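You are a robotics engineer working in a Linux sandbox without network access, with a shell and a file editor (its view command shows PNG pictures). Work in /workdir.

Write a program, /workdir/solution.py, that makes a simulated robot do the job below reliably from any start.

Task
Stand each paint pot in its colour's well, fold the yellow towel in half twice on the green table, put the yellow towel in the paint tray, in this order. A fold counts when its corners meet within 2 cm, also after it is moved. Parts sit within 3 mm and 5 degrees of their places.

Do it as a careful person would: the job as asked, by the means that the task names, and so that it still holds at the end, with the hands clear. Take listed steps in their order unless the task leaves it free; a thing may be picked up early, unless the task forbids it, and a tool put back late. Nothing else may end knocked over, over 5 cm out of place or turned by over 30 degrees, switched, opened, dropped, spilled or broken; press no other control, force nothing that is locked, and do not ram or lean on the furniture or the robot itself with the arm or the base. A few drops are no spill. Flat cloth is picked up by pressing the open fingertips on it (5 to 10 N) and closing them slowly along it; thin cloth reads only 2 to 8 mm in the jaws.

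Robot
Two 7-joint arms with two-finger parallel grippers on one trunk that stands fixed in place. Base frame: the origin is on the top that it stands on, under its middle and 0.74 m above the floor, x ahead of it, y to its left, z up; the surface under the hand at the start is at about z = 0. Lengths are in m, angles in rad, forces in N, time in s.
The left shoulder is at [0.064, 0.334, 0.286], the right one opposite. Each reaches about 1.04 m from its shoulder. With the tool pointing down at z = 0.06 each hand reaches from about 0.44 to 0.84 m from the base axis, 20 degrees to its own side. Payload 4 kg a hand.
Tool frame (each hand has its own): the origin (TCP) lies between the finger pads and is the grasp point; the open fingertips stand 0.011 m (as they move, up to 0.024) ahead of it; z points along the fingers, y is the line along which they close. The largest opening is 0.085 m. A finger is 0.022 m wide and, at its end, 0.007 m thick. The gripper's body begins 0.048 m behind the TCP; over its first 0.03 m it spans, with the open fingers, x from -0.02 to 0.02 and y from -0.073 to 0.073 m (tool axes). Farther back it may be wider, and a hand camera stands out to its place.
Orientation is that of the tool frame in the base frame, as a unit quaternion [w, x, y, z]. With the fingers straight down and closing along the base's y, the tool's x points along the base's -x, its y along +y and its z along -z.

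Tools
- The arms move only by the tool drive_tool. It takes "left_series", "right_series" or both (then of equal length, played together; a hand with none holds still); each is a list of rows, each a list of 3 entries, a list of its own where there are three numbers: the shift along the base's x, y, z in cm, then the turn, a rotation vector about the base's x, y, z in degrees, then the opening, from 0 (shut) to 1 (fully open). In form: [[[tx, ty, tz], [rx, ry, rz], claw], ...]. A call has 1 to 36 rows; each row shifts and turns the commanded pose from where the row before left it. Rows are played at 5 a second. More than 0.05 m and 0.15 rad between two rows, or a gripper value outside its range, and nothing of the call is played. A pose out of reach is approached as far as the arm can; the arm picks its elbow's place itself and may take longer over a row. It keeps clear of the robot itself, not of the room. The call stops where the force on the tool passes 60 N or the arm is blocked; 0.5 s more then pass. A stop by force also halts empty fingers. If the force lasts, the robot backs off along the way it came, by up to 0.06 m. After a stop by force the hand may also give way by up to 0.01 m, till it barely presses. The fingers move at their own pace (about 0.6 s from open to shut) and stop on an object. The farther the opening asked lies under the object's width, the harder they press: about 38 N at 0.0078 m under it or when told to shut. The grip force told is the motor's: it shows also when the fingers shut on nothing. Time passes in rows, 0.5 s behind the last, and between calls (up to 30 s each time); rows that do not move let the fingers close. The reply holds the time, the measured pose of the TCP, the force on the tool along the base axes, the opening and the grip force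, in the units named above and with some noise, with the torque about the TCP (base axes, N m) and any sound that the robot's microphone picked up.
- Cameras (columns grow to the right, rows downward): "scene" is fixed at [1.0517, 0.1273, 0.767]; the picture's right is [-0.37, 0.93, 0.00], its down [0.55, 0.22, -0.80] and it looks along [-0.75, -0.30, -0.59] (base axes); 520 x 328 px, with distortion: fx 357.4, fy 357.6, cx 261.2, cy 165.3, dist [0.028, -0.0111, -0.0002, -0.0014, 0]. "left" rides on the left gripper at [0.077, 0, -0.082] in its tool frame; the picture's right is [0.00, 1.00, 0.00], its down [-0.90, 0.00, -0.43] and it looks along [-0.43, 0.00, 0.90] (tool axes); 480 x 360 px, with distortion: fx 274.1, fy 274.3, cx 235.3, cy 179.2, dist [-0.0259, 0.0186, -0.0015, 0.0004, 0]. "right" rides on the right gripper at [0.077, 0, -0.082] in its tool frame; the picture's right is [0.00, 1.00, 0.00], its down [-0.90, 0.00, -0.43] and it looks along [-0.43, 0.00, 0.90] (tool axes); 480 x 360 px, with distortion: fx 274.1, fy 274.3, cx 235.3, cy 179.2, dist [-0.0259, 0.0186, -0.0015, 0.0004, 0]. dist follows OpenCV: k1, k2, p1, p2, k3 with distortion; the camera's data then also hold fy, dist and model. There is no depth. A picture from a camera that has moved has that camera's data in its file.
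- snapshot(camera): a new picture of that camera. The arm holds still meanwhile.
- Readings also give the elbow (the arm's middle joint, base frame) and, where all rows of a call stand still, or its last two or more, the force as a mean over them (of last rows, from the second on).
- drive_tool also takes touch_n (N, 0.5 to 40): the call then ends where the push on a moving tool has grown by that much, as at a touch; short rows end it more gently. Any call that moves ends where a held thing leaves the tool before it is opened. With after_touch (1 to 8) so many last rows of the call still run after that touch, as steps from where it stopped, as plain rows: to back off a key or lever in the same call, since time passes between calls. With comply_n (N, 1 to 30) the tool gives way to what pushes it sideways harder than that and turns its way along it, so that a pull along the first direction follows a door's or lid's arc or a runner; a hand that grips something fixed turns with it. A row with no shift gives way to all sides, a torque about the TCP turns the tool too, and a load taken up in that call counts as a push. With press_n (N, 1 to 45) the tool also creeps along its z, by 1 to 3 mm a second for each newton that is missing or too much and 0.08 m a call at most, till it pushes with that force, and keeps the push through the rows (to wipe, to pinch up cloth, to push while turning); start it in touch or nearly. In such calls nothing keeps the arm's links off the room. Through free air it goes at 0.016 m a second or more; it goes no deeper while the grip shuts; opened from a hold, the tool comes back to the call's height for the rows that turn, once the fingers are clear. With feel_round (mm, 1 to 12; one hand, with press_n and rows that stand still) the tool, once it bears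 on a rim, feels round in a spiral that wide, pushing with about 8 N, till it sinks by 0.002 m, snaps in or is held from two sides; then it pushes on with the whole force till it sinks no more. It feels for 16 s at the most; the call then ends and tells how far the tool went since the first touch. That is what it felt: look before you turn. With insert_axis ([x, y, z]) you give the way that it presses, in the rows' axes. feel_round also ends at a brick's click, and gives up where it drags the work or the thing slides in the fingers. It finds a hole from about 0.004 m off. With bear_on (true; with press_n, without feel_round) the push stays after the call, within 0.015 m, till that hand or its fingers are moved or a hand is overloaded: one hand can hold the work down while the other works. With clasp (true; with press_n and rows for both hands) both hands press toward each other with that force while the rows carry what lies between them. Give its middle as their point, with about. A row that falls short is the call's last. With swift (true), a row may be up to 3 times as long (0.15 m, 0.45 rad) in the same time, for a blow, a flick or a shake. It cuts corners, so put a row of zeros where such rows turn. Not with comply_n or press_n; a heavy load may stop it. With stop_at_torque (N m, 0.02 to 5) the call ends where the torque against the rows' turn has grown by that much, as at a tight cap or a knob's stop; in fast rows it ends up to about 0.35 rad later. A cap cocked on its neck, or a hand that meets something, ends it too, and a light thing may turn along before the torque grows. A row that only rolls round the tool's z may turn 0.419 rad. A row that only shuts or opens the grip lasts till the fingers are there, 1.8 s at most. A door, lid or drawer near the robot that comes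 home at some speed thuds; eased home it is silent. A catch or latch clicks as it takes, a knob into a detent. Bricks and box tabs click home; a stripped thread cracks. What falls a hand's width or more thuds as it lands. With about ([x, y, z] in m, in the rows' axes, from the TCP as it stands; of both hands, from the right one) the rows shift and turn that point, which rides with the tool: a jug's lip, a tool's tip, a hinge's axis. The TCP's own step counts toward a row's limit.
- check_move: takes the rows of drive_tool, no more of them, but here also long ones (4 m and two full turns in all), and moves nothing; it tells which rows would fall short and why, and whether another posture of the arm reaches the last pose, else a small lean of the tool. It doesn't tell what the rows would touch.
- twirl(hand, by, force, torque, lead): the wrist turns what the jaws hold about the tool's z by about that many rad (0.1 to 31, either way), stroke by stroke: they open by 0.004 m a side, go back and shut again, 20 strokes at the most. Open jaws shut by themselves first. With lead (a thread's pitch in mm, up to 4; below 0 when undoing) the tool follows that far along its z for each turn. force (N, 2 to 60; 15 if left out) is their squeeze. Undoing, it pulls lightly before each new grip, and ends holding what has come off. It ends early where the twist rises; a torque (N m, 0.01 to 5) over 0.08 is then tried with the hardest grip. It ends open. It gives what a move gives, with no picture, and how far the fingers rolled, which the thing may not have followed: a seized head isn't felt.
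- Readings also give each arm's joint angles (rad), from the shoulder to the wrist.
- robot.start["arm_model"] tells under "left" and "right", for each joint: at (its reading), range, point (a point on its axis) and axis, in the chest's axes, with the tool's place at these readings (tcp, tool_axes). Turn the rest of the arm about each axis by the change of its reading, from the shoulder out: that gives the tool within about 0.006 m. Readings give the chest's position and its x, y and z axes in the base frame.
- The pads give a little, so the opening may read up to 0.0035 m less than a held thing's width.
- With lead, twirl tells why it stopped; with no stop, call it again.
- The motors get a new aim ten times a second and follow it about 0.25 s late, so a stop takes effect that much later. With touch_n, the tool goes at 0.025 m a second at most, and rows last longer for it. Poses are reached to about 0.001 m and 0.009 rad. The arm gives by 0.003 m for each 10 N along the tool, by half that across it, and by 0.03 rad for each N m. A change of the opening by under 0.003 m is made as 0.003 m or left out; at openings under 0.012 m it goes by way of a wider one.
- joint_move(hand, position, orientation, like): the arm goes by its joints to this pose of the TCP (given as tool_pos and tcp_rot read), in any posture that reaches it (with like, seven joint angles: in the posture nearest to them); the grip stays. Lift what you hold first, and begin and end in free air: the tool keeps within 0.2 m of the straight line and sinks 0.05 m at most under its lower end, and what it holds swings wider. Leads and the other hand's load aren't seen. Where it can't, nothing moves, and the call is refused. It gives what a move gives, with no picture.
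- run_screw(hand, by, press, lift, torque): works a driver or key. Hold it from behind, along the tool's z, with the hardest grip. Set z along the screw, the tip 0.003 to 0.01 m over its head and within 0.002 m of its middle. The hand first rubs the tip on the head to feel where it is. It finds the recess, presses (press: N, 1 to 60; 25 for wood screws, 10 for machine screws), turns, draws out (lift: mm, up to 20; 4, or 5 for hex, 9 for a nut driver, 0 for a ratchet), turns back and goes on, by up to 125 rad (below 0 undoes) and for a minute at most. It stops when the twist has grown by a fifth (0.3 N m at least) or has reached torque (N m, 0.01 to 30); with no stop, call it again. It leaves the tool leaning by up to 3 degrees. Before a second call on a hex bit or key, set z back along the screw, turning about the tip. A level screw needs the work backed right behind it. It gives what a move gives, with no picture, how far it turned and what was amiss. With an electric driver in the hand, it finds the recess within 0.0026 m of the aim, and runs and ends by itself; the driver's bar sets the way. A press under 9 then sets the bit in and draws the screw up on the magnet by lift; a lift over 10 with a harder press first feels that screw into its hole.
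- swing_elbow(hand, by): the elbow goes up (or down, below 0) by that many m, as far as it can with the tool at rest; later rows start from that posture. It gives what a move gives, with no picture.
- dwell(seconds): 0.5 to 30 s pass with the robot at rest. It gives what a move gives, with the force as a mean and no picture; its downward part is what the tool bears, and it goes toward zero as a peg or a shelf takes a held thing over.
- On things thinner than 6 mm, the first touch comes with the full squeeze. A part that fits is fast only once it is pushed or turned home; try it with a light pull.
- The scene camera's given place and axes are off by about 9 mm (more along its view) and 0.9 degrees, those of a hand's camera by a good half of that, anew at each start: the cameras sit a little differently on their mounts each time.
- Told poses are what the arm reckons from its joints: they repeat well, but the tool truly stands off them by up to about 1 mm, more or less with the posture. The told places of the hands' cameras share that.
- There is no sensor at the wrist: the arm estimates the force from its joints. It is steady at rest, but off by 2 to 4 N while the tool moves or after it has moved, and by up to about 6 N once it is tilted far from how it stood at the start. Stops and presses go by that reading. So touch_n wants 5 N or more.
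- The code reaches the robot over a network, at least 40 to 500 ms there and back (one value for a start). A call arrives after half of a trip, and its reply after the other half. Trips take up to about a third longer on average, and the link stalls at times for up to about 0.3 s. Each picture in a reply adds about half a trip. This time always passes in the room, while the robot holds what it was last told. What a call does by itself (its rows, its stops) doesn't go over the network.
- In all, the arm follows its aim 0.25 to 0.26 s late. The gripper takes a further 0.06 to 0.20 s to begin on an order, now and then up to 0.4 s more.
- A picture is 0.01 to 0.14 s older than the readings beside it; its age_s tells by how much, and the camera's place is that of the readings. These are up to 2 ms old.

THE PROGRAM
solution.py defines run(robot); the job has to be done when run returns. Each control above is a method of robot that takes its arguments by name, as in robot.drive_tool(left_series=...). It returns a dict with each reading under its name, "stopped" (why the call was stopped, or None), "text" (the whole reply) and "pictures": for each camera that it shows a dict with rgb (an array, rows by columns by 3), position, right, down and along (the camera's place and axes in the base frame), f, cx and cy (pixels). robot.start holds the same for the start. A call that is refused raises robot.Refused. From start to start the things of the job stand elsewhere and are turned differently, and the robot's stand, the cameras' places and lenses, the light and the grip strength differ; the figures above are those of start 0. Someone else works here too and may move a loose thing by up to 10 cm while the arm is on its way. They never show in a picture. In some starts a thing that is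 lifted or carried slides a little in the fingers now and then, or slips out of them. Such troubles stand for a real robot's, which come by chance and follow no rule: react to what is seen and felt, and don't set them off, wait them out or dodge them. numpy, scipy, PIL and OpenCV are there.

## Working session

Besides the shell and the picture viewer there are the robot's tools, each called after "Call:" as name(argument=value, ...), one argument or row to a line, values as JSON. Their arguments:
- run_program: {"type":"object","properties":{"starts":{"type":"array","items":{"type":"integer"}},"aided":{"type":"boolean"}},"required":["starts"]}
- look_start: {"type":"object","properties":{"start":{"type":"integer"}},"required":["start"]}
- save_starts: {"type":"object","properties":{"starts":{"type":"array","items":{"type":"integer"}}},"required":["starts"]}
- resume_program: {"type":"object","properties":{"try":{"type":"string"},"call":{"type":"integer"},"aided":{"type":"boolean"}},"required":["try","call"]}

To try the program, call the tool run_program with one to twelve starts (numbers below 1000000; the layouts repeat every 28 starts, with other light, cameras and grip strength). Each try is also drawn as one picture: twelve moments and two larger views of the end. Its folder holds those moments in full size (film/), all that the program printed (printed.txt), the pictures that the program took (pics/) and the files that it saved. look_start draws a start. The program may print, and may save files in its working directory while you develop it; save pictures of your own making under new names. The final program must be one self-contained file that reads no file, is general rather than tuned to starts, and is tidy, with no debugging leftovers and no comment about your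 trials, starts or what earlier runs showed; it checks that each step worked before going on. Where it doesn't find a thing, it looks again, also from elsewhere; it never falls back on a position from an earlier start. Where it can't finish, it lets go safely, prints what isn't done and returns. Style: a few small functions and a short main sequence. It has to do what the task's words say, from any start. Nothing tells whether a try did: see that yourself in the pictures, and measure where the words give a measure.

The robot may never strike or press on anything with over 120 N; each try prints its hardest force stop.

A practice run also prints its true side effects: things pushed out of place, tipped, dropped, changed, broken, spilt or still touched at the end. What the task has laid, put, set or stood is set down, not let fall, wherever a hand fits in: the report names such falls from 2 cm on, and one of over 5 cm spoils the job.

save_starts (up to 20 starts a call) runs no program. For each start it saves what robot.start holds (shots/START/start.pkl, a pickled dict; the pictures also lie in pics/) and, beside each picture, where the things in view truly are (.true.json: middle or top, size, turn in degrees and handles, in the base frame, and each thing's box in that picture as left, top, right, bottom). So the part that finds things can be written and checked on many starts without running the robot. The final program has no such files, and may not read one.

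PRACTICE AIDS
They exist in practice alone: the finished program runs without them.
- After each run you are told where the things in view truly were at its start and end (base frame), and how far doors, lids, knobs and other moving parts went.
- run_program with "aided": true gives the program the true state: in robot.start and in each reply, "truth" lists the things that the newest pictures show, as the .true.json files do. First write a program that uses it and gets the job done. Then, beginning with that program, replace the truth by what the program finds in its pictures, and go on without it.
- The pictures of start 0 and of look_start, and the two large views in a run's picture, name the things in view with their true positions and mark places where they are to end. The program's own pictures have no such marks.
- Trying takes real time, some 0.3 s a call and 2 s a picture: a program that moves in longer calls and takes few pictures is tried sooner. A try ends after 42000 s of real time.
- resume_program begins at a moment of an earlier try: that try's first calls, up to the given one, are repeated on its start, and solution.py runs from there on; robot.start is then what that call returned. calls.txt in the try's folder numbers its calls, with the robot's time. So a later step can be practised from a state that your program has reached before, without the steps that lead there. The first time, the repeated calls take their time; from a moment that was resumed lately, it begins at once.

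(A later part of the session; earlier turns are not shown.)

```bash
cd /workdir/dev; diff p3_v020.py p3_pots.py; diff p2_v020.py p2_vision.py; diff p1_v020.py p1_motion.py; grep -n "SEARCH\|INSPECT\|CHECK\|SEATED" /tmp/fake_start30/log.txt | head -20
```

```text
69c69
<             if table_score > 0.25 and tray_score > 0.35:
---
>             if table_score > 0.25 and tray_score > 0.4 - 0.1 * attempt:
142,143c142,143
<             green = is_green(colours) & seen
<             last = np.maximum(grid.shape[1] - 1 - np.argmax(ndimage.binary_opening(green, np.ones((1, 6)))[:, ::-1], 1), 0)
---
>             green = ndimage.binary_opening(is_green(colours) & seen, np.ones((1, 6)))
>             last = grid.shape[1] - 1 - np.argmax(green[:, ::-1], 1)
171c171,172
<         heap = largest_patch(ndimage.binary_closing(is_yellow(colours) & seen & (self.tray.depth(grid) < 0), iterations=4))
---
>         yellow = is_yellow(colours) & seen & (self.tray.depth(grid) < 0)
>         heap = largest_patch(ndimage.binary_closing(yellow, iterations=4))
261c262,263
<         places = [table.world([x, y]) for y in (-0.45, -0.15, 0.15, 0.45) for x in (0.22, 0.0, -0.2)]
---
>         places = table.world(list(product((0.22, 0.0, -0.2), (-0.45, -0.15, 0.15, 0.45))))
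>         places += self.arms.random.uniform(-0.03, 0.03, places.shape)
289c291
<     lowest = pot.hull()[:, 2].min() + 0.004 + TIP * np.cos(np.radians(tilts)) + 0.011 * np.abs(np.sin(np.radians(tilts)))
---
>     lowest = pot.hull()[:, 2].min() + 0.004 + direction(np.abs(tilts)) @ [TIP, 0.011]
379,380c381,383
<         numbers, share, count = fit_edges(lambda values: [held_at(slid(values), pose).edges(picture, steepest=6)], guess,
<                                           np.array(spread), np.maximum(np.array([play, 0.003, 0.001]) * scale, 2))
---
>         reaches = np.maximum(np.array([play, 0.003, 0.001]) * scale, 2)
>         numbers, share, count = fit_edges(lambda values: [held_at(slid(values), pose).edges(picture, steepest=6)],
>                                           guess, np.array(spread), reaches)
398a402,408
> def set_down(arms, hand):
>     """Lowers a pot that the hand still holds till it touches something, and lets go."""
>     if holding_pot(arms, hand):
>         arms.move(hand, at_height(arms.pose(hand), 0.02), step=0.005, touch_n=10)
>     let_go(arms, hand)
> 
> 
480,482c490,492
<     if astray and not arms.travel(hand, lifted(taken_at, 0.03), lowest=taken_at[2] + CARRY_HEIGHT):
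<         lower_pot(arms, hand, taken_at, 0.01)
<     let_go(arms, hand)
---
>     if astray:
>         arms.travel(hand, lifted(taken_at, 0.02), lowest=taken_at[2] + CARRY_HEIGHT)
>     set_down(arms, hand)
50c50,51
<         green = (colours[..., 0] < -0.15) & (colours[..., 1] - colours[..., 0] > 0.2) & (colours[..., 2] > 3.9)
---
>         reddish, yellowish, bright = colours.transpose(2, 0, 1)
>         green = (reddish < 0) & (yellowish - reddish > 0.2) & (yellowish + reddish < 0.3) & (bright > 3.9)
175c176
<         return np.where(is_green(colours), 1.0, -0.5)[..., None]
---
>         return np.where(is_green(colours), 1.0, -0.1)[..., None]
178c179
<         return np.where(Rectangle([0, 0], 0, TABLE_HALF).depth(grid) > 0, 1.0, -1.0)[..., None]
---
>         return Rectangle([0, 0], 0, TABLE_HALF).depth(grid)[..., None] > 0
253,255c254,256
<         grazed = [lean * unit(level) + way * np.sqrt(1 - lean ** 2) * np.cross(self.axis, unit(level)) for way in (1, -1)]
<         sides = [self.rim(height, BODY_RADIUS if height < 0.035 else LID_RADIUS, outward)
<                  for outward in grazed for height in (*np.linspace(0.005, 0.029, 7), 0.04, 0.042, 0.044)]
---
>         sideways = np.sqrt(1 - lean ** 2) * np.cross(self.axis, unit(level))
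>         sides = [self.rim(height, BODY_RADIUS if height < 0.035 else LID_RADIUS, lean * unit(level) + way * sideways)
>                  for way in (1, -1) for height in (*np.linspace(0.005, 0.029, 7), 0.04, 0.042, 0.044)]
298c299
<         patches += [middle for middle in middles[(sizes > 0.0005) & (sizes < 0.004) & (table.depth(middles) > 0)]
---
>         patches += [middle for middle in middles[(sizes > 0.0005) & (sizes < 0.004) & (table.depth(middles) > -0.06)]
270,272c270,272
<         found, trees = [np.vstack([first, self.arc(hand, first, last)])], ([first[None]], [last[None]])
<         if self.room(hand, found[0]).min() < allowed:
<             found = []
---
>         direct, trees = np.vstack([first, self.arc(hand, first, last)]), ([first[None]], [last[None]])
>         found = [direct] if self.room(hand, direct).min() >= allowed else []
>         if not found or self.brink(hand, direct) > 2:
280,282c280,285
<         if found:
<             return np.vstack([rise, min(found, key=lambda path: len(path) + 100 * path[:, 2].mean())[1:], fall])
<         return None
---
>         best = min(found, key=lambda path: len(path) + 300 * path[:, 2].mean() + self.brink(hand, path), default=None)
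>         return None if best is None else np.vstack([rise, best[1:], fall])
> 
>     def brink(self, hand, path):
>         """The cost of carrying something near the table's edge, where it would roll off if it slipped."""
>         return np.sum(np.maximum(0.14 - self.table.depth(path), 0) ** 2) * 600 if hand in self.load else 0
298c301
<         return self.unwound(hand, pose_at(xy, lowest + 0.28 * self.random.uniform() ** 3,
---
>         return self.unwound(hand, pose_at(xy, lowest + 0.28 * max(self.random.uniform(-1, 1), 0) ** 2,
44:SEARCH black None
74:SEATED [0] False []
77:SEARCH black [0.1441 0.4095]
83:SEATED [0] False []
86:INSPECT black [0.1441 0.4095] None true [0.1376 0.4096 0.029  2.    ]
132:SEATED [0] False []
136:INSPECT black [ 0.3081 -0.3948] None true [0.1376 0.4096 0.029  2.    ]
140:INSPECT black [0.0631 0.7799] None true [0.1376 0.4096 0.029  2.    ]
144:INSPECT black [-0.1781 -0.1301] None true [0.1376 0.4096 0.029  2.    ]
147:INSPECT black [0.1377 0.4499] None true [0.1376 0.4096 0.029  2.    ]
149:SEARCH black None
198:SEATED [0] False []
204:INSPECT black [-0.1826  0.0194] None true [0.1376 0.4096 0.029  2.    ]
208:INSPECT black [-0.1798  0.5959] None true [0.1376 0.4096 0.029  2.    ]
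212:INSPECT black [-0.1766 -0.1075] None true [0.1376 0.4096 0.029  2.    ]
216:INSPECT black [ 0.2983 -0.3644] None true [0.1376 0.4096 0.029  2.    ]
242:SEATED [1] False []
245:SEARCH green [0.1828 0.4095]
251:SEATED [1] False []
254:INSPECT green [0.1828 0.4095] None true [0.1764 0.4095 0.029  2.    ]
```

```bash
cd /workdir; cat dev/p4_towel.py
```

```text
# ---------------------------------------------------------------- the towel: seeing and moving it

# Places on the bench are [u, v]: u runs outward from the table's front edge and v along it, to the robot's left.
# A hand leans outward about that edge and splays, away from the other hand, along it.

SIZES = np.array([[0.395, 0.295], [0.295, 0.1975], [0.1975, 0.1475]])
CELL, LAYER = 0.002, 0.001
OVERHANGS, GRIP_DEPTH, LEAN, SPLAY = (0.018, 0.018, 0.022), 0.02, 27, 10
PRESS_OPENING, PRESS_FORCE = 0.15, 8
OUTWARD = Rectangle([0, 0], 0, [0, 0])
# The lower half gives way as a fold is laid, and the inner layer of the second fold has the shorter way round.
FOLD_ALLOWANCES = (0.001, 0.004), (-0.005, 0.005)


class Mishap(Exception):
    """A step with the towel has gone wrong and may be tried anew."""


def towel_in(picture, points):
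    """For a grid of points: which show the towel, which its white stripes, and which are in view."""
    colours, seen = picture.look_at(points)
    yellow = ndimage.binary_opening(is_yellow(colours) & seen)
    bright = seen & (colours[..., 0] > -0.14) & (colours[..., 2] > -0.25)
    towel = yellow | (bright & ndimage.maximum_filter(yellow, 19))
    return np.array([towel, towel & (colours[..., 1] < 0.3), seen])


class Outline:
    """The towel from above, as the bench's places that it covers."""

    def __init__(self, grid, towel, white):
        covered = largest_patch(towel)
        self.points, self.white = grid[covered], white[covered]
        self.share = len(self.points) * CELL ** 2 / SIZES[0].prod()

    def pin(self, way, rearmost):
        """A place for a fingertip just inside the farthest point that lies ahead of the rearmost u."""
        point = self.points[np.argmax(self.points @ way - (self.points[:, 0] < rearmost))]
        return point + 0.027 * unit(self.points[distance(self.points, point) < 0.05].mean(0) - point)

    def is_corner(self, point):
        """False where the outline is too blunt for a corner that lies flat."""
        return np.sum(distance(self.points, point) < 0.02) * CELL ** 2 < 0.37 * np.pi * 0.02 ** 2

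    def box(self, yaw=0):
        """The smallest rectangle round the towel, its x axis near yaw."""
        turn = cv2.minAreaRect(np.float32(self.points))[2]
        frame = Rectangle([0, 0], yaw + (turn - yaw + 45) % 90 - 45, [0, 0])
        low, high = frame.local(self.points).min(0), frame.local(self.points).max(0)
        return Rectangle(frame.world((low + high) / 2), wrap(frame.yaw), (high - low + CELL) / 2)

    def hem(self, yaws):
        """The box behind the longest straight side that runs along the stripes and faces one of these ways, or None."""
        found = []
        for yaw in yaws:
            frame = Rectangle([0, 0], yaw, [0, 0])
            x, y = frame.local(self.points).T
            rim = y[x > x.max() - 0.01]
            if np.ptp(rim) > 0.2:
                near = (x > x.max() - 0.1) & (y > rim.min()) & (y < rim.max())
                bands, white = np.int32((x.max() - x[near]) / 0.004), self.white[near]
                stripes = np.bincount(bands, white) / np.maximum(np.bincount(bands), 1)
                if stripes[bands].var() > 0.4 * white.var() and near.sum() * CELL ** 2 > 0.09 * np.ptp(rim):
                    middle = frame.world([x.max() - 0.1, (rim.min() + rim.max()) / 2])
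                    found.append((len(rim), Rectangle(middle, wrap(yaw), [0.1, np.ptp(rim) / 2])))
        return best_of(found)[1]

    def end(self, box):
        """The left and the right corner at the end of a box."""
        points = box.local(self.points)
        points = points[points[:, 0] > points[:, 0].max() - 0.14]
        return box.world([points[np.argmax(points @ [1.5, SIDE[hand]])] for hand in HANDS])

    def corner(self, way):
        """Where the two sides meet that face the signs of way, and how far the cloth falls short of that."""
        points = self.points * way
        tip = points[np.argmax(points.sum(1))]
        corner = np.array([points[np.abs(tip[1 - k] - points[:, 1 - k] - 0.035) < 0.015, k].max(initial=tip[k])
                           for k in (0, 1)])
        return (corner + CELL / 2) * way, distance(points, corner).min()

    def overhang(self, v):
        return self.points[np.abs(self.points[:, 1] - v) < 0.008, 0].max(initial=-1) + CELL / 2

    def has_clean_hem(self, box):
        """True if the end of the box is a short side of the towel with nothing of it tucked away."""
        corners = self.end(box)
        hem = Rectangle(corners.mean(0), heading(corners[0] - corners[1]) - 90, [0, 0]).local(self.points)[:, 0]
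        whole = self.white[hem > -0.025].mean() < 0.03 or self.white[hem > -0.007].mean() > 0.5
        return whole and all(map(self.is_corner, corners)) and abs(distance(*corners) - SIZES[0, 1] + 0.003) < 0.012

    def is_folded(self, folds, slack=0.016):
        """True if the towel fills a rectangle of the size that so many folds leave."""
        size = np.sort(2 * self.box().half)[::-1]
        return np.abs(size - SIZES[folds]).max() < slack and self.share * 2 ** folds > 0.92


class Bench:
    """The stretch of the table's front edge where both hands work on the towel."""

    def __init__(self, arms, eyes):
        self.arms, self.eyes = arms, eyes
        self.edge = Rectangle(arms.table.world([TABLE_HALF[0], 0]), arms.table.yaw, [0, 0])
        self.edge.middle = self.edge.world([0, -self.edge.middle[1] / self.edge.axes[1, 1]])
        self.edge.middle = self.edge.world([0, self.beside_tray(0.19)])
        rim = raised(eyes.tray.corners(), TRAY_TOP / 2)
        arms.things["tray"] = balls_along(rim, np.roll(rim, 1, 0), 18, 0.012).reshape(-1, 4)
        heap = self.edge.local(arms.things.pop("towel"))
        self.towel_v = heap[:, 1].mean() if len(heap) else 0.0
        self.folds = self.hangs = self.hems = 0
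        self.cameras, self.depths = dict(SIDE), np.full(2, GRIP_DEPTH)

    def beside_tray(self, radius):
        """The v nearest to 0 that is this far from the tray."""
        side = np.sign(self.arms.table.local(self.eyes.tray.middle)[1])
        return side * min((side * self.edge.local(self.eyes.tray.corners())[:, 1]).min() - radius, 0)

    def poses(self, hand, tips, leans, splays, opening=0.0):
        """Poses with the fingertips' middle at [u, v, z] that close across the table's edge."""
        tips, yaw = np.asarray(tips, float), self.edge.yaw - 90 * self.cameras[hand]
        leans, tilts = np.broadcast_arrays(np.atleast_1d(leans), -splays * SIDE[hand] * self.cameras[hand])
        turns = Rotation.from_rotvec(leans[:, None] * raised(self.edge.axes[1], 0), degrees=True).as_matrix()
        angles = tool_angles(turns @ tool_axes(np.outer(tilts, [0, 0, 0, 0, 1, 0]) + [0, 0, 0, yaw, 0, 0]), yaw)
        places = np.broadcast_to(raised(self.edge.world(tips[..., :2]), tips[..., 2]), angles.shape)
        return with_tips_at(np.c_[places, angles], opening)

    def spare_wrists(self, u, v):
        """Has the cameras outside the hands, but for the one whose last joint would be near its end at [u, v]."""
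        self.cameras = dict(SIDE)
        twists = {hand: abs(self.arms.twist(hand, self.poses(hand, [u, v + SIDE[hand] * 0.08, 0], 0, 0)[0]))
                  for hand in HANDS}
        if max(twists.values()) > 135:
            self.cameras[max(twists, key=twists.get)] *= -1

    def stances(self, tips, lean, splay=SPLAY, opening=0.0):
        """For the left and right fingertips' places, the nearest lean and splay that the arms have room for."""
        changes, choices = np.mgrid[-60:61:5, -15:41:5].reshape(2, -1).T, []
        for hand, place in zip(HANDS, tips):
            poses = self.poses(hand, place, *(changes + [lean, splay]).T, opening)
            lack = np.maximum(0.004 - self.arms.room(hand, poses, opening, other=False), 0)
            costs = np.sum(changes ** 2, 1) + 1e6 * lack
            best = np.argsort(costs)[:90]
            choices.append((costs[best], arm_balls(hand, poses[best], opening), changes[best] + [lean, splay]))
        costs, balls, stances = zip(*choices)
        costs = costs[0][:, None] + costs[1] + 2e5 * np.maximum(0.012 - ball_gap(balls[0][:, None], balls[1]), 0)
        return np.array([stance[k] for stance, k in zip(stances, np.unravel_index(np.argmin(costs), costs.shape))])

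    def pair(self, tips, lean, splay=SPLAY, opening=0.0):
        return {hand: self.poses(hand, place, *stance, opening)[0]
                for hand, place, stance in zip(HANDS, tips, self.stances(tips, lean, splay, opening))}

    def tips(self, hand):
        return np.r_[self.edge.local(self.arms.tips(hand)), self.arms.tips(hand)[2]]

    def go(self, goals, opening):
        """Takes both empty hands to their goals, together if there is room for that."""
        arms = self.arms
        paths = {hand: arms.route(hand, goal, 0.12) for hand, goal in goals.items()}
        if all(path is not None for path in paths.values()):
            count = max(map(len, paths.values()))
            paths = {hand: path[np.minimum(np.arange(count), len(path) - 1)] for hand, path in paths.items()}
            if arms.pair_room(paths) > 0 and not arms.play(paths, dict.fromkeys(HANDS, opening)):
                return
        for attempt in range(3):
            for hand in HANDS * (attempt == 2):
                arms.rest(hand)
            if not any([arms.travel(hand, goal, opening, 0.12) for hand, goal in goals.items()]):
                return
        raise Mishap("the hands found no way to the towel")

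    def move(self, stops, step=0.04, **options):
        """Moves both hands along straight lines."""
        paths = self.arms.straight(stops, step)
        stopped = "no room for the hands" if self.arms.pair_room(paths) < -0.012 else self.arms.play(paths, **options)
        if stopped:
            raise Mishap(stopped)

    def abreast(self, u, v, z):
        """Places for the fingertips either side of this one, as far apart as they are."""
        half = distance(*[self.tips(hand)[:2] for hand in HANDS]) / 2
        return [[u, v + SIDE[hand] * half, z] for hand in HANDS]

    def lead(self, *stops, step=0.04):
        """Leads the hands abreast through stops of [u, v, z, lean]."""
        pairs = [self.pair(self.abreast(*stop[:3]), stop[3]) for stop in stops]
        self.move({hand: [pair[hand] for pair in pairs] for hand in HANDS}, step)

    def views(self, grid, z=0.002, hidden=()):
        views = [self.eyes.picture(hand) for hand in HANDS]
        for picture in views:
            picture.hide(hidden)
        return [towel_in(picture, raised(self.edge.world(grid), z)) for picture in views]

    def grid(self, v):
        return plan_grid(Rectangle([0, 0], 0, [0.3, 0.37]), CELL) + [-0.18, v]

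    def look_down(self, v):
        """Takes the hands over the bench so that each camera looks in from its side."""
        self.cameras = dict(SIDE)
        goals = self.pair([[-0.11, v + SIDE[hand] * 0.155, 0.28] for hand in HANDS], 10, 0, 1.0)
        for hand, goal in goals.items():
            goal[3] += np.clip(self.arms.twist(hand, goal), -140, 140) - self.arms.twist(hand, goal)
        self.go(goals, 1.0)
        for hand in HANDS:
            self.arms.untwist(hand)

    def survey(self):
        """The towel's outline, each half from the hand camera on its side."""
        tray = [np.vstack([raised(self.eyes.tray.corners(), z) for z in (0, TRAY_FLOOR + POT_HEIGHT)])]
        for _ in range(3):
            v, grid = self.towel_v, self.grid(self.towel_v)
            self.look_down(v)
            left, right = self.views(grid, hidden=tray)
            outline = Outline(grid, *np.where(left[2] & ((grid[..., 1] > v) | ~right[2]), left, right)[:2])
            if outline.share < 0.08:
                self.eyes.note_towel(self.eyes.picture("scene"))
                seen = self.edge.local(self.arms.things.pop("towel"))
            else:
                seen = outline.points
            if len(seen):
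                self.towel_v = (seen[:, 1].min() + seen[:, 1].max()) / 2
            if outline.share >= 0.08 and abs(self.towel_v - v) < 0.085:
                return outline
        raise GiveUp("the towel was not found on the table")

    def stroke_poses(self, hand, stroke, other):
        """The ways to lead the fingertips through rows of [u, v, turn], leaning off the other hand and the trunk."""
        arms, apart = self.arms, (stroke - other)[:, :2] @ self.edge.axes
        tips = raised(self.edge.world(stroke[:, :2]), 0.005 + finger_length(PRESS_OPENING) - TIP)
        asides = sum(unit(away) * np.clip(rate * (0.21 - np.linalg.norm(away, axis=1, keepdims=True)), 0, 20)
                     for away, rate in ((apart, 130), (tips[:, :2], 200)))
        ways = [np.array([arms.unwound(hand, arms.leaning(hand, place, yaw + turn, aside))
                          for place, turn, aside in zip(tips, stroke[:, 2], asides)]) for yaw in range(0, 360, 30)]
        for poses in ways:  # a leaning fingertip bears on its corner
            poses[:, 2] += 0.01 * np.linalg.norm(tool_axes(poses)[:, :2, 2], axis=1)
        return [poses for poses in ways if np.abs(np.diff(poses[:, 3])).max() < 90
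                and arms.room(hand, poses, PRESS_OPENING, other=False).min() > 0]

    def slide(self, strokes):
        """Presses the left and the right fingertips on the towel and draws them along; False if they have no room."""
        arms, strokes = self.arms, np.array(strokes, float)
        counts = np.abs(np.diff(strokes, axis=1) / [0.09, 0.09, 15]).max((0, 2)).astype(int) + 1
        strokes = np.array([np.vstack([stroke[:1], *map(arms.line, stroke, stroke[1:], counts)]) for stroke in strokes])
        ways = map(self.stroke_poses, HANDS, strokes, strokes[::-1])
        pairs = [(arms.room(HANDS[0], left, PRESS_OPENING, other=right).min(), dict(zip(HANDS, (left, right))))
                 for left, right in product(*ways)]
        if all(room < -0.006 for room, _ in pairs):
            return False
        _, paths = min(pairs, key=lambda pair: -300 * min(pair[0], 0.01) + sum(
            abs(path[0, 3] - arms.pose(hand)[3]) / 90 for hand, path in pair[1].items()))
        self.go({hand: at_height(path[0], 0.11) for hand, path in paths.items()}, PRESS_OPENING)
        self.move({hand: path[:1] for hand, path in paths.items()}, 0.025)
        arms.play({hand: np.array([arms.pose(hand)] * 3) for hand in HANDS}, press_n=PRESS_FORCE)
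        rows = arms.straight({hand: path[1:] + (arms.pose(hand) - path[0]) * [0, 0, 1, 0, 0, 0]
                              for hand, path in paths.items()}, 0.025)
        for _ in range(3):
            if not arms.play(rows, press_n=PRESS_FORCE):
                break
            rows = arms.straight({hand: [at_height(paths[hand][-1], arms.pose(hand)[2])] for hand in HANDS}, 0.025)
        self.lift_off(0)
        self.towel_v = strokes[:, -1, 1].mean()
        return True

    def lift_off(self, way):
        """Raises the hands from the towel, slanting outward (way 1) or inward (-1)."""
< truncated lines 268-275 >
... [u, v, yaw] for that box."""
        places, (length, width) = np.array([box.place(), *places]), box.half - [0.05, 0.02]
        corner = np.minimum([length, width], 0.078)
        diagonals = corner * [[[-1, 1], [1, -1]], [[1, 1], [-1, -1]]]
        outward = box.axes[:, 0] * np.minimum([length, width] - corner, 0.05)
        for pins in ([[length - 0.025, width], [length - 0.025, -width]], [[0, width], [0, -width]],
                     *diagonals, *diagonals + outward):
            strokes = np.array([[np.r_[Rectangle(place[:2], place[2], box.half).world(pin), place[2] - box.yaw]
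                                 for place in places] for pin in pins])
            strokes = strokes[np.argsort(-strokes[:, 0, 1])]
            abreast = np.abs(heading(strokes[0] - strokes[1]) - 90).max() < 62
            if abreast and strokes[..., 0].max() < -0.018 and self.slide(strokes):
                self.hems += places[-1, 2] - box.yaw
                return
        raise Mishap("the hands have no room to slide the towel")

    def scoop_rows(self, hand, v, overhang, lean, splay):
        """Poses and openings that take the outer finger down past the hem, in under it and up, and then shut."""
        outward, beyond = direction(-lean), max(overhang, OVERHANGS[0]) + 0.01
        droop = max(0.003 * (overhang / 0.022) ** 2, 1.5 * (OVERHANGS[0] - overhang))
        top = 2 ** self.folds * LAYER + 0.004 + 0.011 * abs(np.sin(np.radians(splay)))
        low = max(-droop - 0.018 * outward[0], top + 0.003 + FULL_GAP * outward[1])
        under = max(overhang - 0.004 + (low + droop) * np.tan(np.radians(lean)), 0.005)
        rows = [(beyond, 0.05, 1), (beyond, low, 1), (under, low, 1), (0.005, top, 1)]
        rows += [(0.005, top, opening) for opening in np.linspace(1, 0, 10)[1:]]
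        middles = [(np.array([u, z]) - opening * FULL_GAP / 2 * outward, opening) for u, z, opening in rows]
        return np.array([self.arms.unwound(hand, self.poses(hand, [u, v, z], lean, splay, opening)[0])
                         for (u, z), opening in middles])

    def scoop(self, outline, inset, bound_for=(-0.25, 0)):
        """Grips the side of the towel that hangs over the table's edge, this far in from its corners."""
        self.spare_wrists(*bound_for)
        places = outline.end(OUTWARD)[:, 1] + [-inset, inset]
        overhangs = np.array([outline.overhang(v) for v in places])
        self.depths = np.maximum(overhangs, 0.015) - 0.002
        stances = self.stances([[-0.005, v, 0.06] for v in places], LEAN, SPLAY, 1.0)
        rows = {hand: self.scoop_rows(hand, v, overhang, *stance)
                for hand, v, overhang, stance in zip(HANDS, places, overhangs, stances)}
        self.go({hand: poses[0] for hand, poses in rows.items()}, 1.0)
        self.move({hand: poses[1:2] for hand, poses in rows.items()}, 0.025)
        self.move({hand: poses[2:4] for hand, poses in rows.items()}, 0.007)
        openings = np.r_[np.linspace(1, 0, 10)[1:], 0, 0, 0]
        self.arms.play({hand: np.vstack([poses[3:], poses[-1], poses[-1]]) for hand, poses in rows.items()},
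                       dict.fromkeys(HANDS, openings))
        self.check_grip()

    def holding(self):
        return [self.arms.opening[hand] == 0 and 0.0008 < self.arms.gap(hand) < 0.016 for hand in HANDS]

    def check_grip(self):
        if not all(self.holding()):
            raise Mishap("the towel is not in both hands")

    def release(self, way):
        """Lets go so that the gripped hem falls outward (way 1) or inward (-1)."""
        self.arms.play({hand: np.array([lifted(self.arms.pose(hand), 0.002)] * 2) for hand in HANDS},
                       dict.fromkeys(HANDS, 0.3))
        self.lift_off(way)

    def put_down(self):
        """Lays whatever the hands still hold on the bench."""
        if any(self.holding()) and min(self.tips(hand)[2] for hand in HANDS) > 0.02:
            for stop in [(-0.16, 0, max(self.tips(HANDS[0])[2], 0.25), 0), (-0.25, 0, 0.025, 0)] * 2:
                with suppress(Mishap):
                    self.lead(stop)
            self.towel_v = 0
        self.release(0)

    def corners_ahead(self, way, beyond=0.015):
        """The corners that lie on the table ahead of the hands, and by how much the worse one is turned in."""
        grid, corners = self.grid(0), []
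        for hand, (towel, white, _) in zip(HANDS, self.views(grid)):
            outline = Outline(grid, towel & (way * (grid[..., 0] - self.tips(hand)[0]) > beyond), white)
            if outline.share < 0.003:
                raise Mishap("the towel's lower half is not where it should be")
            corners.append(outline.corner(np.array([way, SIDE[hand]])))
        return np.array([corner for corner, _ in corners]), max(missing for _, missing in corners)

    def lead_to(self, corners, way, lean, short=0.0, z=0.01):
        """Brings the held corners onto these, or to a height a little short of them."""
        hem = Rectangle(corners.mean(0), heading(corners[0] - corners[1]) - 90, [0, 0])
        places = np.array(self.abreast(*FOLD_ALLOWANCES[self.folds], 0))[:, :2]
        tips = raised(hem.world(places - way * np.outer(self.depths + short, [1, 0])), z + self.folds * LAYER)
        self.move({hand: [pose] for hand, pose in self.pair(tips, lean).items()}, 0.015)
        self.check_grip()


# ---------------------------------------------------------------- the towel: spreading, folding and putting away

def pin_choices(bench, outline, headings):
    """Places for both hands near the towel's ends that face these ways; the later ones are less exact."""
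    for choice in range(12):
        ways = direction(np.array(headings) + bench.arms.random.normal(0, 4 * choice, 2))
        yield np.array([outline.pin(way, 0.012 * choice - 0.41) for way in ways])


def pull_apart(bench, outline, way, turn):
    """Draws two opposite ends of the towel as far apart as its diagonal is long, turning it by about so much."""
    corners = np.array([[-way * 0.125, 0.178], [way * 0.125, -0.178]])
    after = Rectangle([-0.165, bench.beside_tray(0.255)], heading(corners[0]), [0, 0])
    for pins in pin_choices(bench, outline, heading(corners) - turn):
        before = Rectangle(pins.mean(0), heading(pins[0] - pins[1]), [0, 0])
        hanging = np.mean(after.world(before.local(outline.points))[:, 0] > 0)
        if hanging < 0.2 and bench.slide(raised(np.stack([pins, after.middle + corners], 1), 0)):
            return


def draw_over_edge(bench, outline):
    """Pushes the towel by its rear corners till it hangs from the table's edge, and draws it back up."""
    ahead = max(np.ptp(outline.points[:, 0]) - 0.33, 0)
    for pins in pin_choices(bench, outline, (135, -135)):
        pins += ahead * unit(outline.points.mean(0) - pins)
        sides = bench.beside_tray(0.255) + np.clip(distance(*pins) / 2 + 0.008, 0.08, 0.182) * np.array([1, -1])
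        if bench.slide([[[*pin, 0], [-0.024, v, 0], [-0.29, v, 0]] for pin, v in zip(pins, sides)]):
            return


def haul_in(bench, outline):
    """Draws what hangs over the table's edge back onto the table; gives the outline."""
    for _ in range(4):
        over = outline.points[outline.points[:, 0] > -0.004, 1]
        if len(over) == 0 or np.ptp(over) < 0.14:
            break
        middle, half = (over.min() + over.max()) / 2, np.ptp(over) / 2
        if not bench.slide([[[-0.035, middle + side, 0], [-0.115, bench.beside_tray(half + 0.04) + side, 0]]
                            for side in (half - 0.02, 0.02 - half)]):
            break
        outline = bench.survey()
    return outline


def turning(bench, box, length):
    """Places that turn a box towards the table's edge, about the middle of a towel of this length behind its end."""
    radius = np.hypot(length / 2, box.half[1])
    spot = [-min(radius, 0.21), bench.beside_tray(radius + 0.01)]
    return [[*spot + (length / 2 - box.half[0]) * direction(yaw), yaw]
            for yaw in box.yaw - np.clip(box.yaw, -103, 103) * np.linspace(0, 1, 8)]


def front_of(outline, box):
    """The towel's farthest places outward, a little in from either corner at the end of a box."""
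    return np.array([[outline.overhang(v), v] for v in outline.end(box)[:, 1] + [-0.025, 0.025]])


def push_to_edge(bench, box, front):
    """Slides the towel till the places at its front lie just over the table's edge."""
    box = Rectangle(box.middle, heading(front[0] - front[1]) - 90, box.half)
    u, v = box.local(front).mean(0)
    bench.shift(box, [[OVERHANGS[bench.folds] - u, -v, 0]])


def push_hem(bench, front):
    """Pushes a hem just over the table's edge, pressing on it ahead of any ruck."""
    hem = Rectangle(front.mean(0), heading(front[0] - front[1]) - 90, [0, 0])
    pins = hem.local(front) - [0.042, 0]
    if not bench.slide([[[*hem.world(pin), 0], [OVERHANGS[0] + pin[0], pin[1], -hem.yaw]] for pin in pins]):
        raise Mishap("the hands have no room to push the hem")


def offer_hem(bench, outline, hem):
    """Slides a hem of the open towel just over the table's edge; gives the outline and whether the hem is clean."""
    unrolled = np.zeros((2, 2))
    for _ in range(5):
        yaw, clean = 0, outline.has_clean_hem(hem)
        if abs(hem.yaw) > 25:
            places = turning(bench, hem, SIZES[0, 0])
            yaw = places[-1][2]
            bench.shift(hem, places)
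        else:
            push_hem(bench, front_of(outline, hem) + unrolled)
        outline = bench.survey()
        overhangs = front_of(outline, OUTWARD)[:, 0]
        if abs(hem.yaw) < 12 and 0.006 < overhangs.min() and 0.012 < overhangs.max() < 0.025:
            return outline, clean
        if abs(hem.yaw) < 25:  # a corner that has gone too far hangs down and ends at the edge
            unrolled[:, 0] = (unrolled[:, 0] + 0.007 * (overhangs < 0.006)) * (overhangs > 0.002)
        outline = haul_in(bench, outline)
        hem = outline.hem(yaw + np.arange(-30, 31, 2))
        if hem is None:
            break
    raise Mishap("the hem does not come to the table's edge")


def spread(bench, outline):
    """Spreads the towel till a hem lies straight and can be offered to the hands."""
    for passes in range(6):
        outline = haul_in(bench, outline)
        hem = outline.hem(range(-30, 31, 2)) or outline.hem(range(-100 - 20 * passes, 101 + 20 * passes, 2))
        if hem is not None and distance(*outline.end(hem)) < (0.27 if bench.hangs else 0.25):
            box = outline.box(-90)  # a long side is turned in, and falls open only if it hangs lowest
            with suppress(Mishap):
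                bench.shift(box, turning(bench, box, 2 * box.half[0]))
        else:
            if hem is not None:
                with suppress(Mishap):
                    return offer_hem(bench, outline, hem)
                outline = haul_in(bench, bench.survey())
            pull_apart(bench, outline, -(-1) ** passes, -70 if outline.share < 0.35 and passes % 2 == 0 else 0)
        draw_over_edge(bench, bench.survey())
        outline = bench.survey()
    raise Mishap("the towel does not spread")


def bring_to_edge(bench, outline, yaw):
    """Slides the side of the folded towel that faces yaw just over the table's edge; gives the outline."""
    overhang, full_length = OVERHANGS[bench.folds], SIZES[bench.folds, 0] + 2 * CELL
    for _ in range(7):
        box = outline.box(yaw)
        yaw, front = 0, front_of(outline, box)
        if abs(box.yaw) > 25:
            places = turning(bench, box, 2 * box.half[0])
            yaw = places[-1][2]
            bench.shift(box, places + [[overhang - box.half[0], 0, 0]] * int(abs(yaw) < 1))
        elif abs(front[:, 1].mean()) < 0.02 and np.abs(front[:, 0] - overhang).max() < 0.0055:
            return outline
        elif (front[:, 0].max() > 0 and front[:, 0].min() < 0.012
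              and box.middle[0] - box.half[0] > overhang - full_length + 0.006):
            bench.shift(box, [[overhang - full_length + box.half[0], 0, 0]])  # the rest hangs out of sight
        else:
            push_to_edge(bench, box, front)
        outline = bench.survey()
    raise Mishap("the towel does not come to the table's edge")


def fold_forward(bench, corners):
    """Lays the held hem on the other one; where that is dragged along, lifts more cloth and lays it anew."""
    for attempt in range(3):
        bench.lead_to(corners, 1, 10, 0.065, 0.102 + 0.012 * attempt)
        aim, _ = bench.corners_ahead(1)
        bench.lead_to(aim, 1, LEAN)
        dragged = np.maximum(bench.corners_ahead(1, -0.015)[0] - aim, 0) * [1, 0]
        if dragged.max() < 0.011 + 0.002 * attempt:
            bench.folds, bench.hems = 1, 0
            return bench.release(1)
        corners = aim + dragged
    raise Mishap("the hems do not meet")


def first_fold(bench, outline):
    """Takes the towel by a hem, lets it hang, draws it back onto the table and folds it forward if it is smooth."""
    outline, clean = spread(bench, outline)
    bench.scoop(outline, 0.03)
    free = SIZES[0, 0] - GRIP_DEPTH
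    bench.lead((0, 0, 0.05, LEAN / 2))
    for _ in range(2):
        bench.lead((-0.03, 0, 0.7 * free, 0), (0, 0, free + 0.01, 0), (0.035, 0, free, 0), (0.035, 0, free - 0.06, 0))
        bench.lead((-0.12, 0, 0.26, 0), (-0.29, 0, 0.19, 10), (-0.27, 0, 0.145, 10), (-0.19, 0, 0.13, 10),
                   (-0.125, 0, 0.085, 10))
        bench.hangs += 1
        if not clean and bench.hangs < 6:
            break
        corners, missing = bench.corners_ahead(1)
        flaw = max(missing, abs(distance(*corners) - SIZES[0, 1]), abs(corners[:, 0].mean() + 0.036) - 0.008)
        if flaw < 0.011 + 0.0015 * bench.hangs:
            return fold_forward(bench, corners)
    raise Mishap("the towel is not smooth yet and has to be taken by its other hem")


def second_fold(bench, outline):
    """Turns the towel so that its hems lie to the left, and folds the side at the table's edge backward."""
    bench.scoop(bring_to_edge(bench, outline, bench.hems - 90), 0.015)
    bench.lead((0.01, 0, 0.04, LEAN), (0.03, 0, 0.11, 10), (-0.03, 0, 0.115, 0), (-0.095, 0, 0.08, 0), step=0.025)
    bench.lead_to(bench.corners_ahead(-1)[0], -1, -4)
    bench.folds = 2
    bench.release(-1)


def into_tray(bench, outline):
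    """Turns the hems to the table's edge, carries the towel by them and lays it along the tray."""
    (u, v), free = bench.edge.local(bench.eyes.tray.world([0, 0.02])), SIZES[2, 0] - GRIP_DEPTH
    bench.scoop(bring_to_edge(bench, outline, bench.hems), 0.015, (u - 0.1, v))
    end = u + SIZES[2, 0] / 2 - GRIP_DEPTH
    bench.lead((0, 0, 0.05, LEAN / 2), (-0.04, 0, 0.15, 0),
               *np.linspace((-0.08, 0, 0.25, 0), (end - free - 0.02, v, 0.25, 0), 5), step=0.03)
    bench.check_grip()
    bench.lead((end - free - 0.02, v, free + 0.03, 0), (end - free + 0.04, v, free - 0.02, 0),
               (end - 0.05, v, 0.07, 15), (end, v, 0.018, LEAN), step=0.025)
    bench.release(1)
```

```bash
cd /workdir; tail -5 solution.py
```

```text
    SPY=Spy(robot); CAP[0]=SPY.last['clock']+SIM_CAP
    try: _run(SPY)
    except TimeUp: print('time up'); log('TIMEUP')
    except Exception: log(traceback.format_exc()); print(traceback.format_exc()[-400:])
    if BENCH and tc() is not None: c=tc(); print('t=%.0f'%SPY.last['clock'],'spread %.0f'%(1000*max(distance(a,b) for a in c for b in c)))
```

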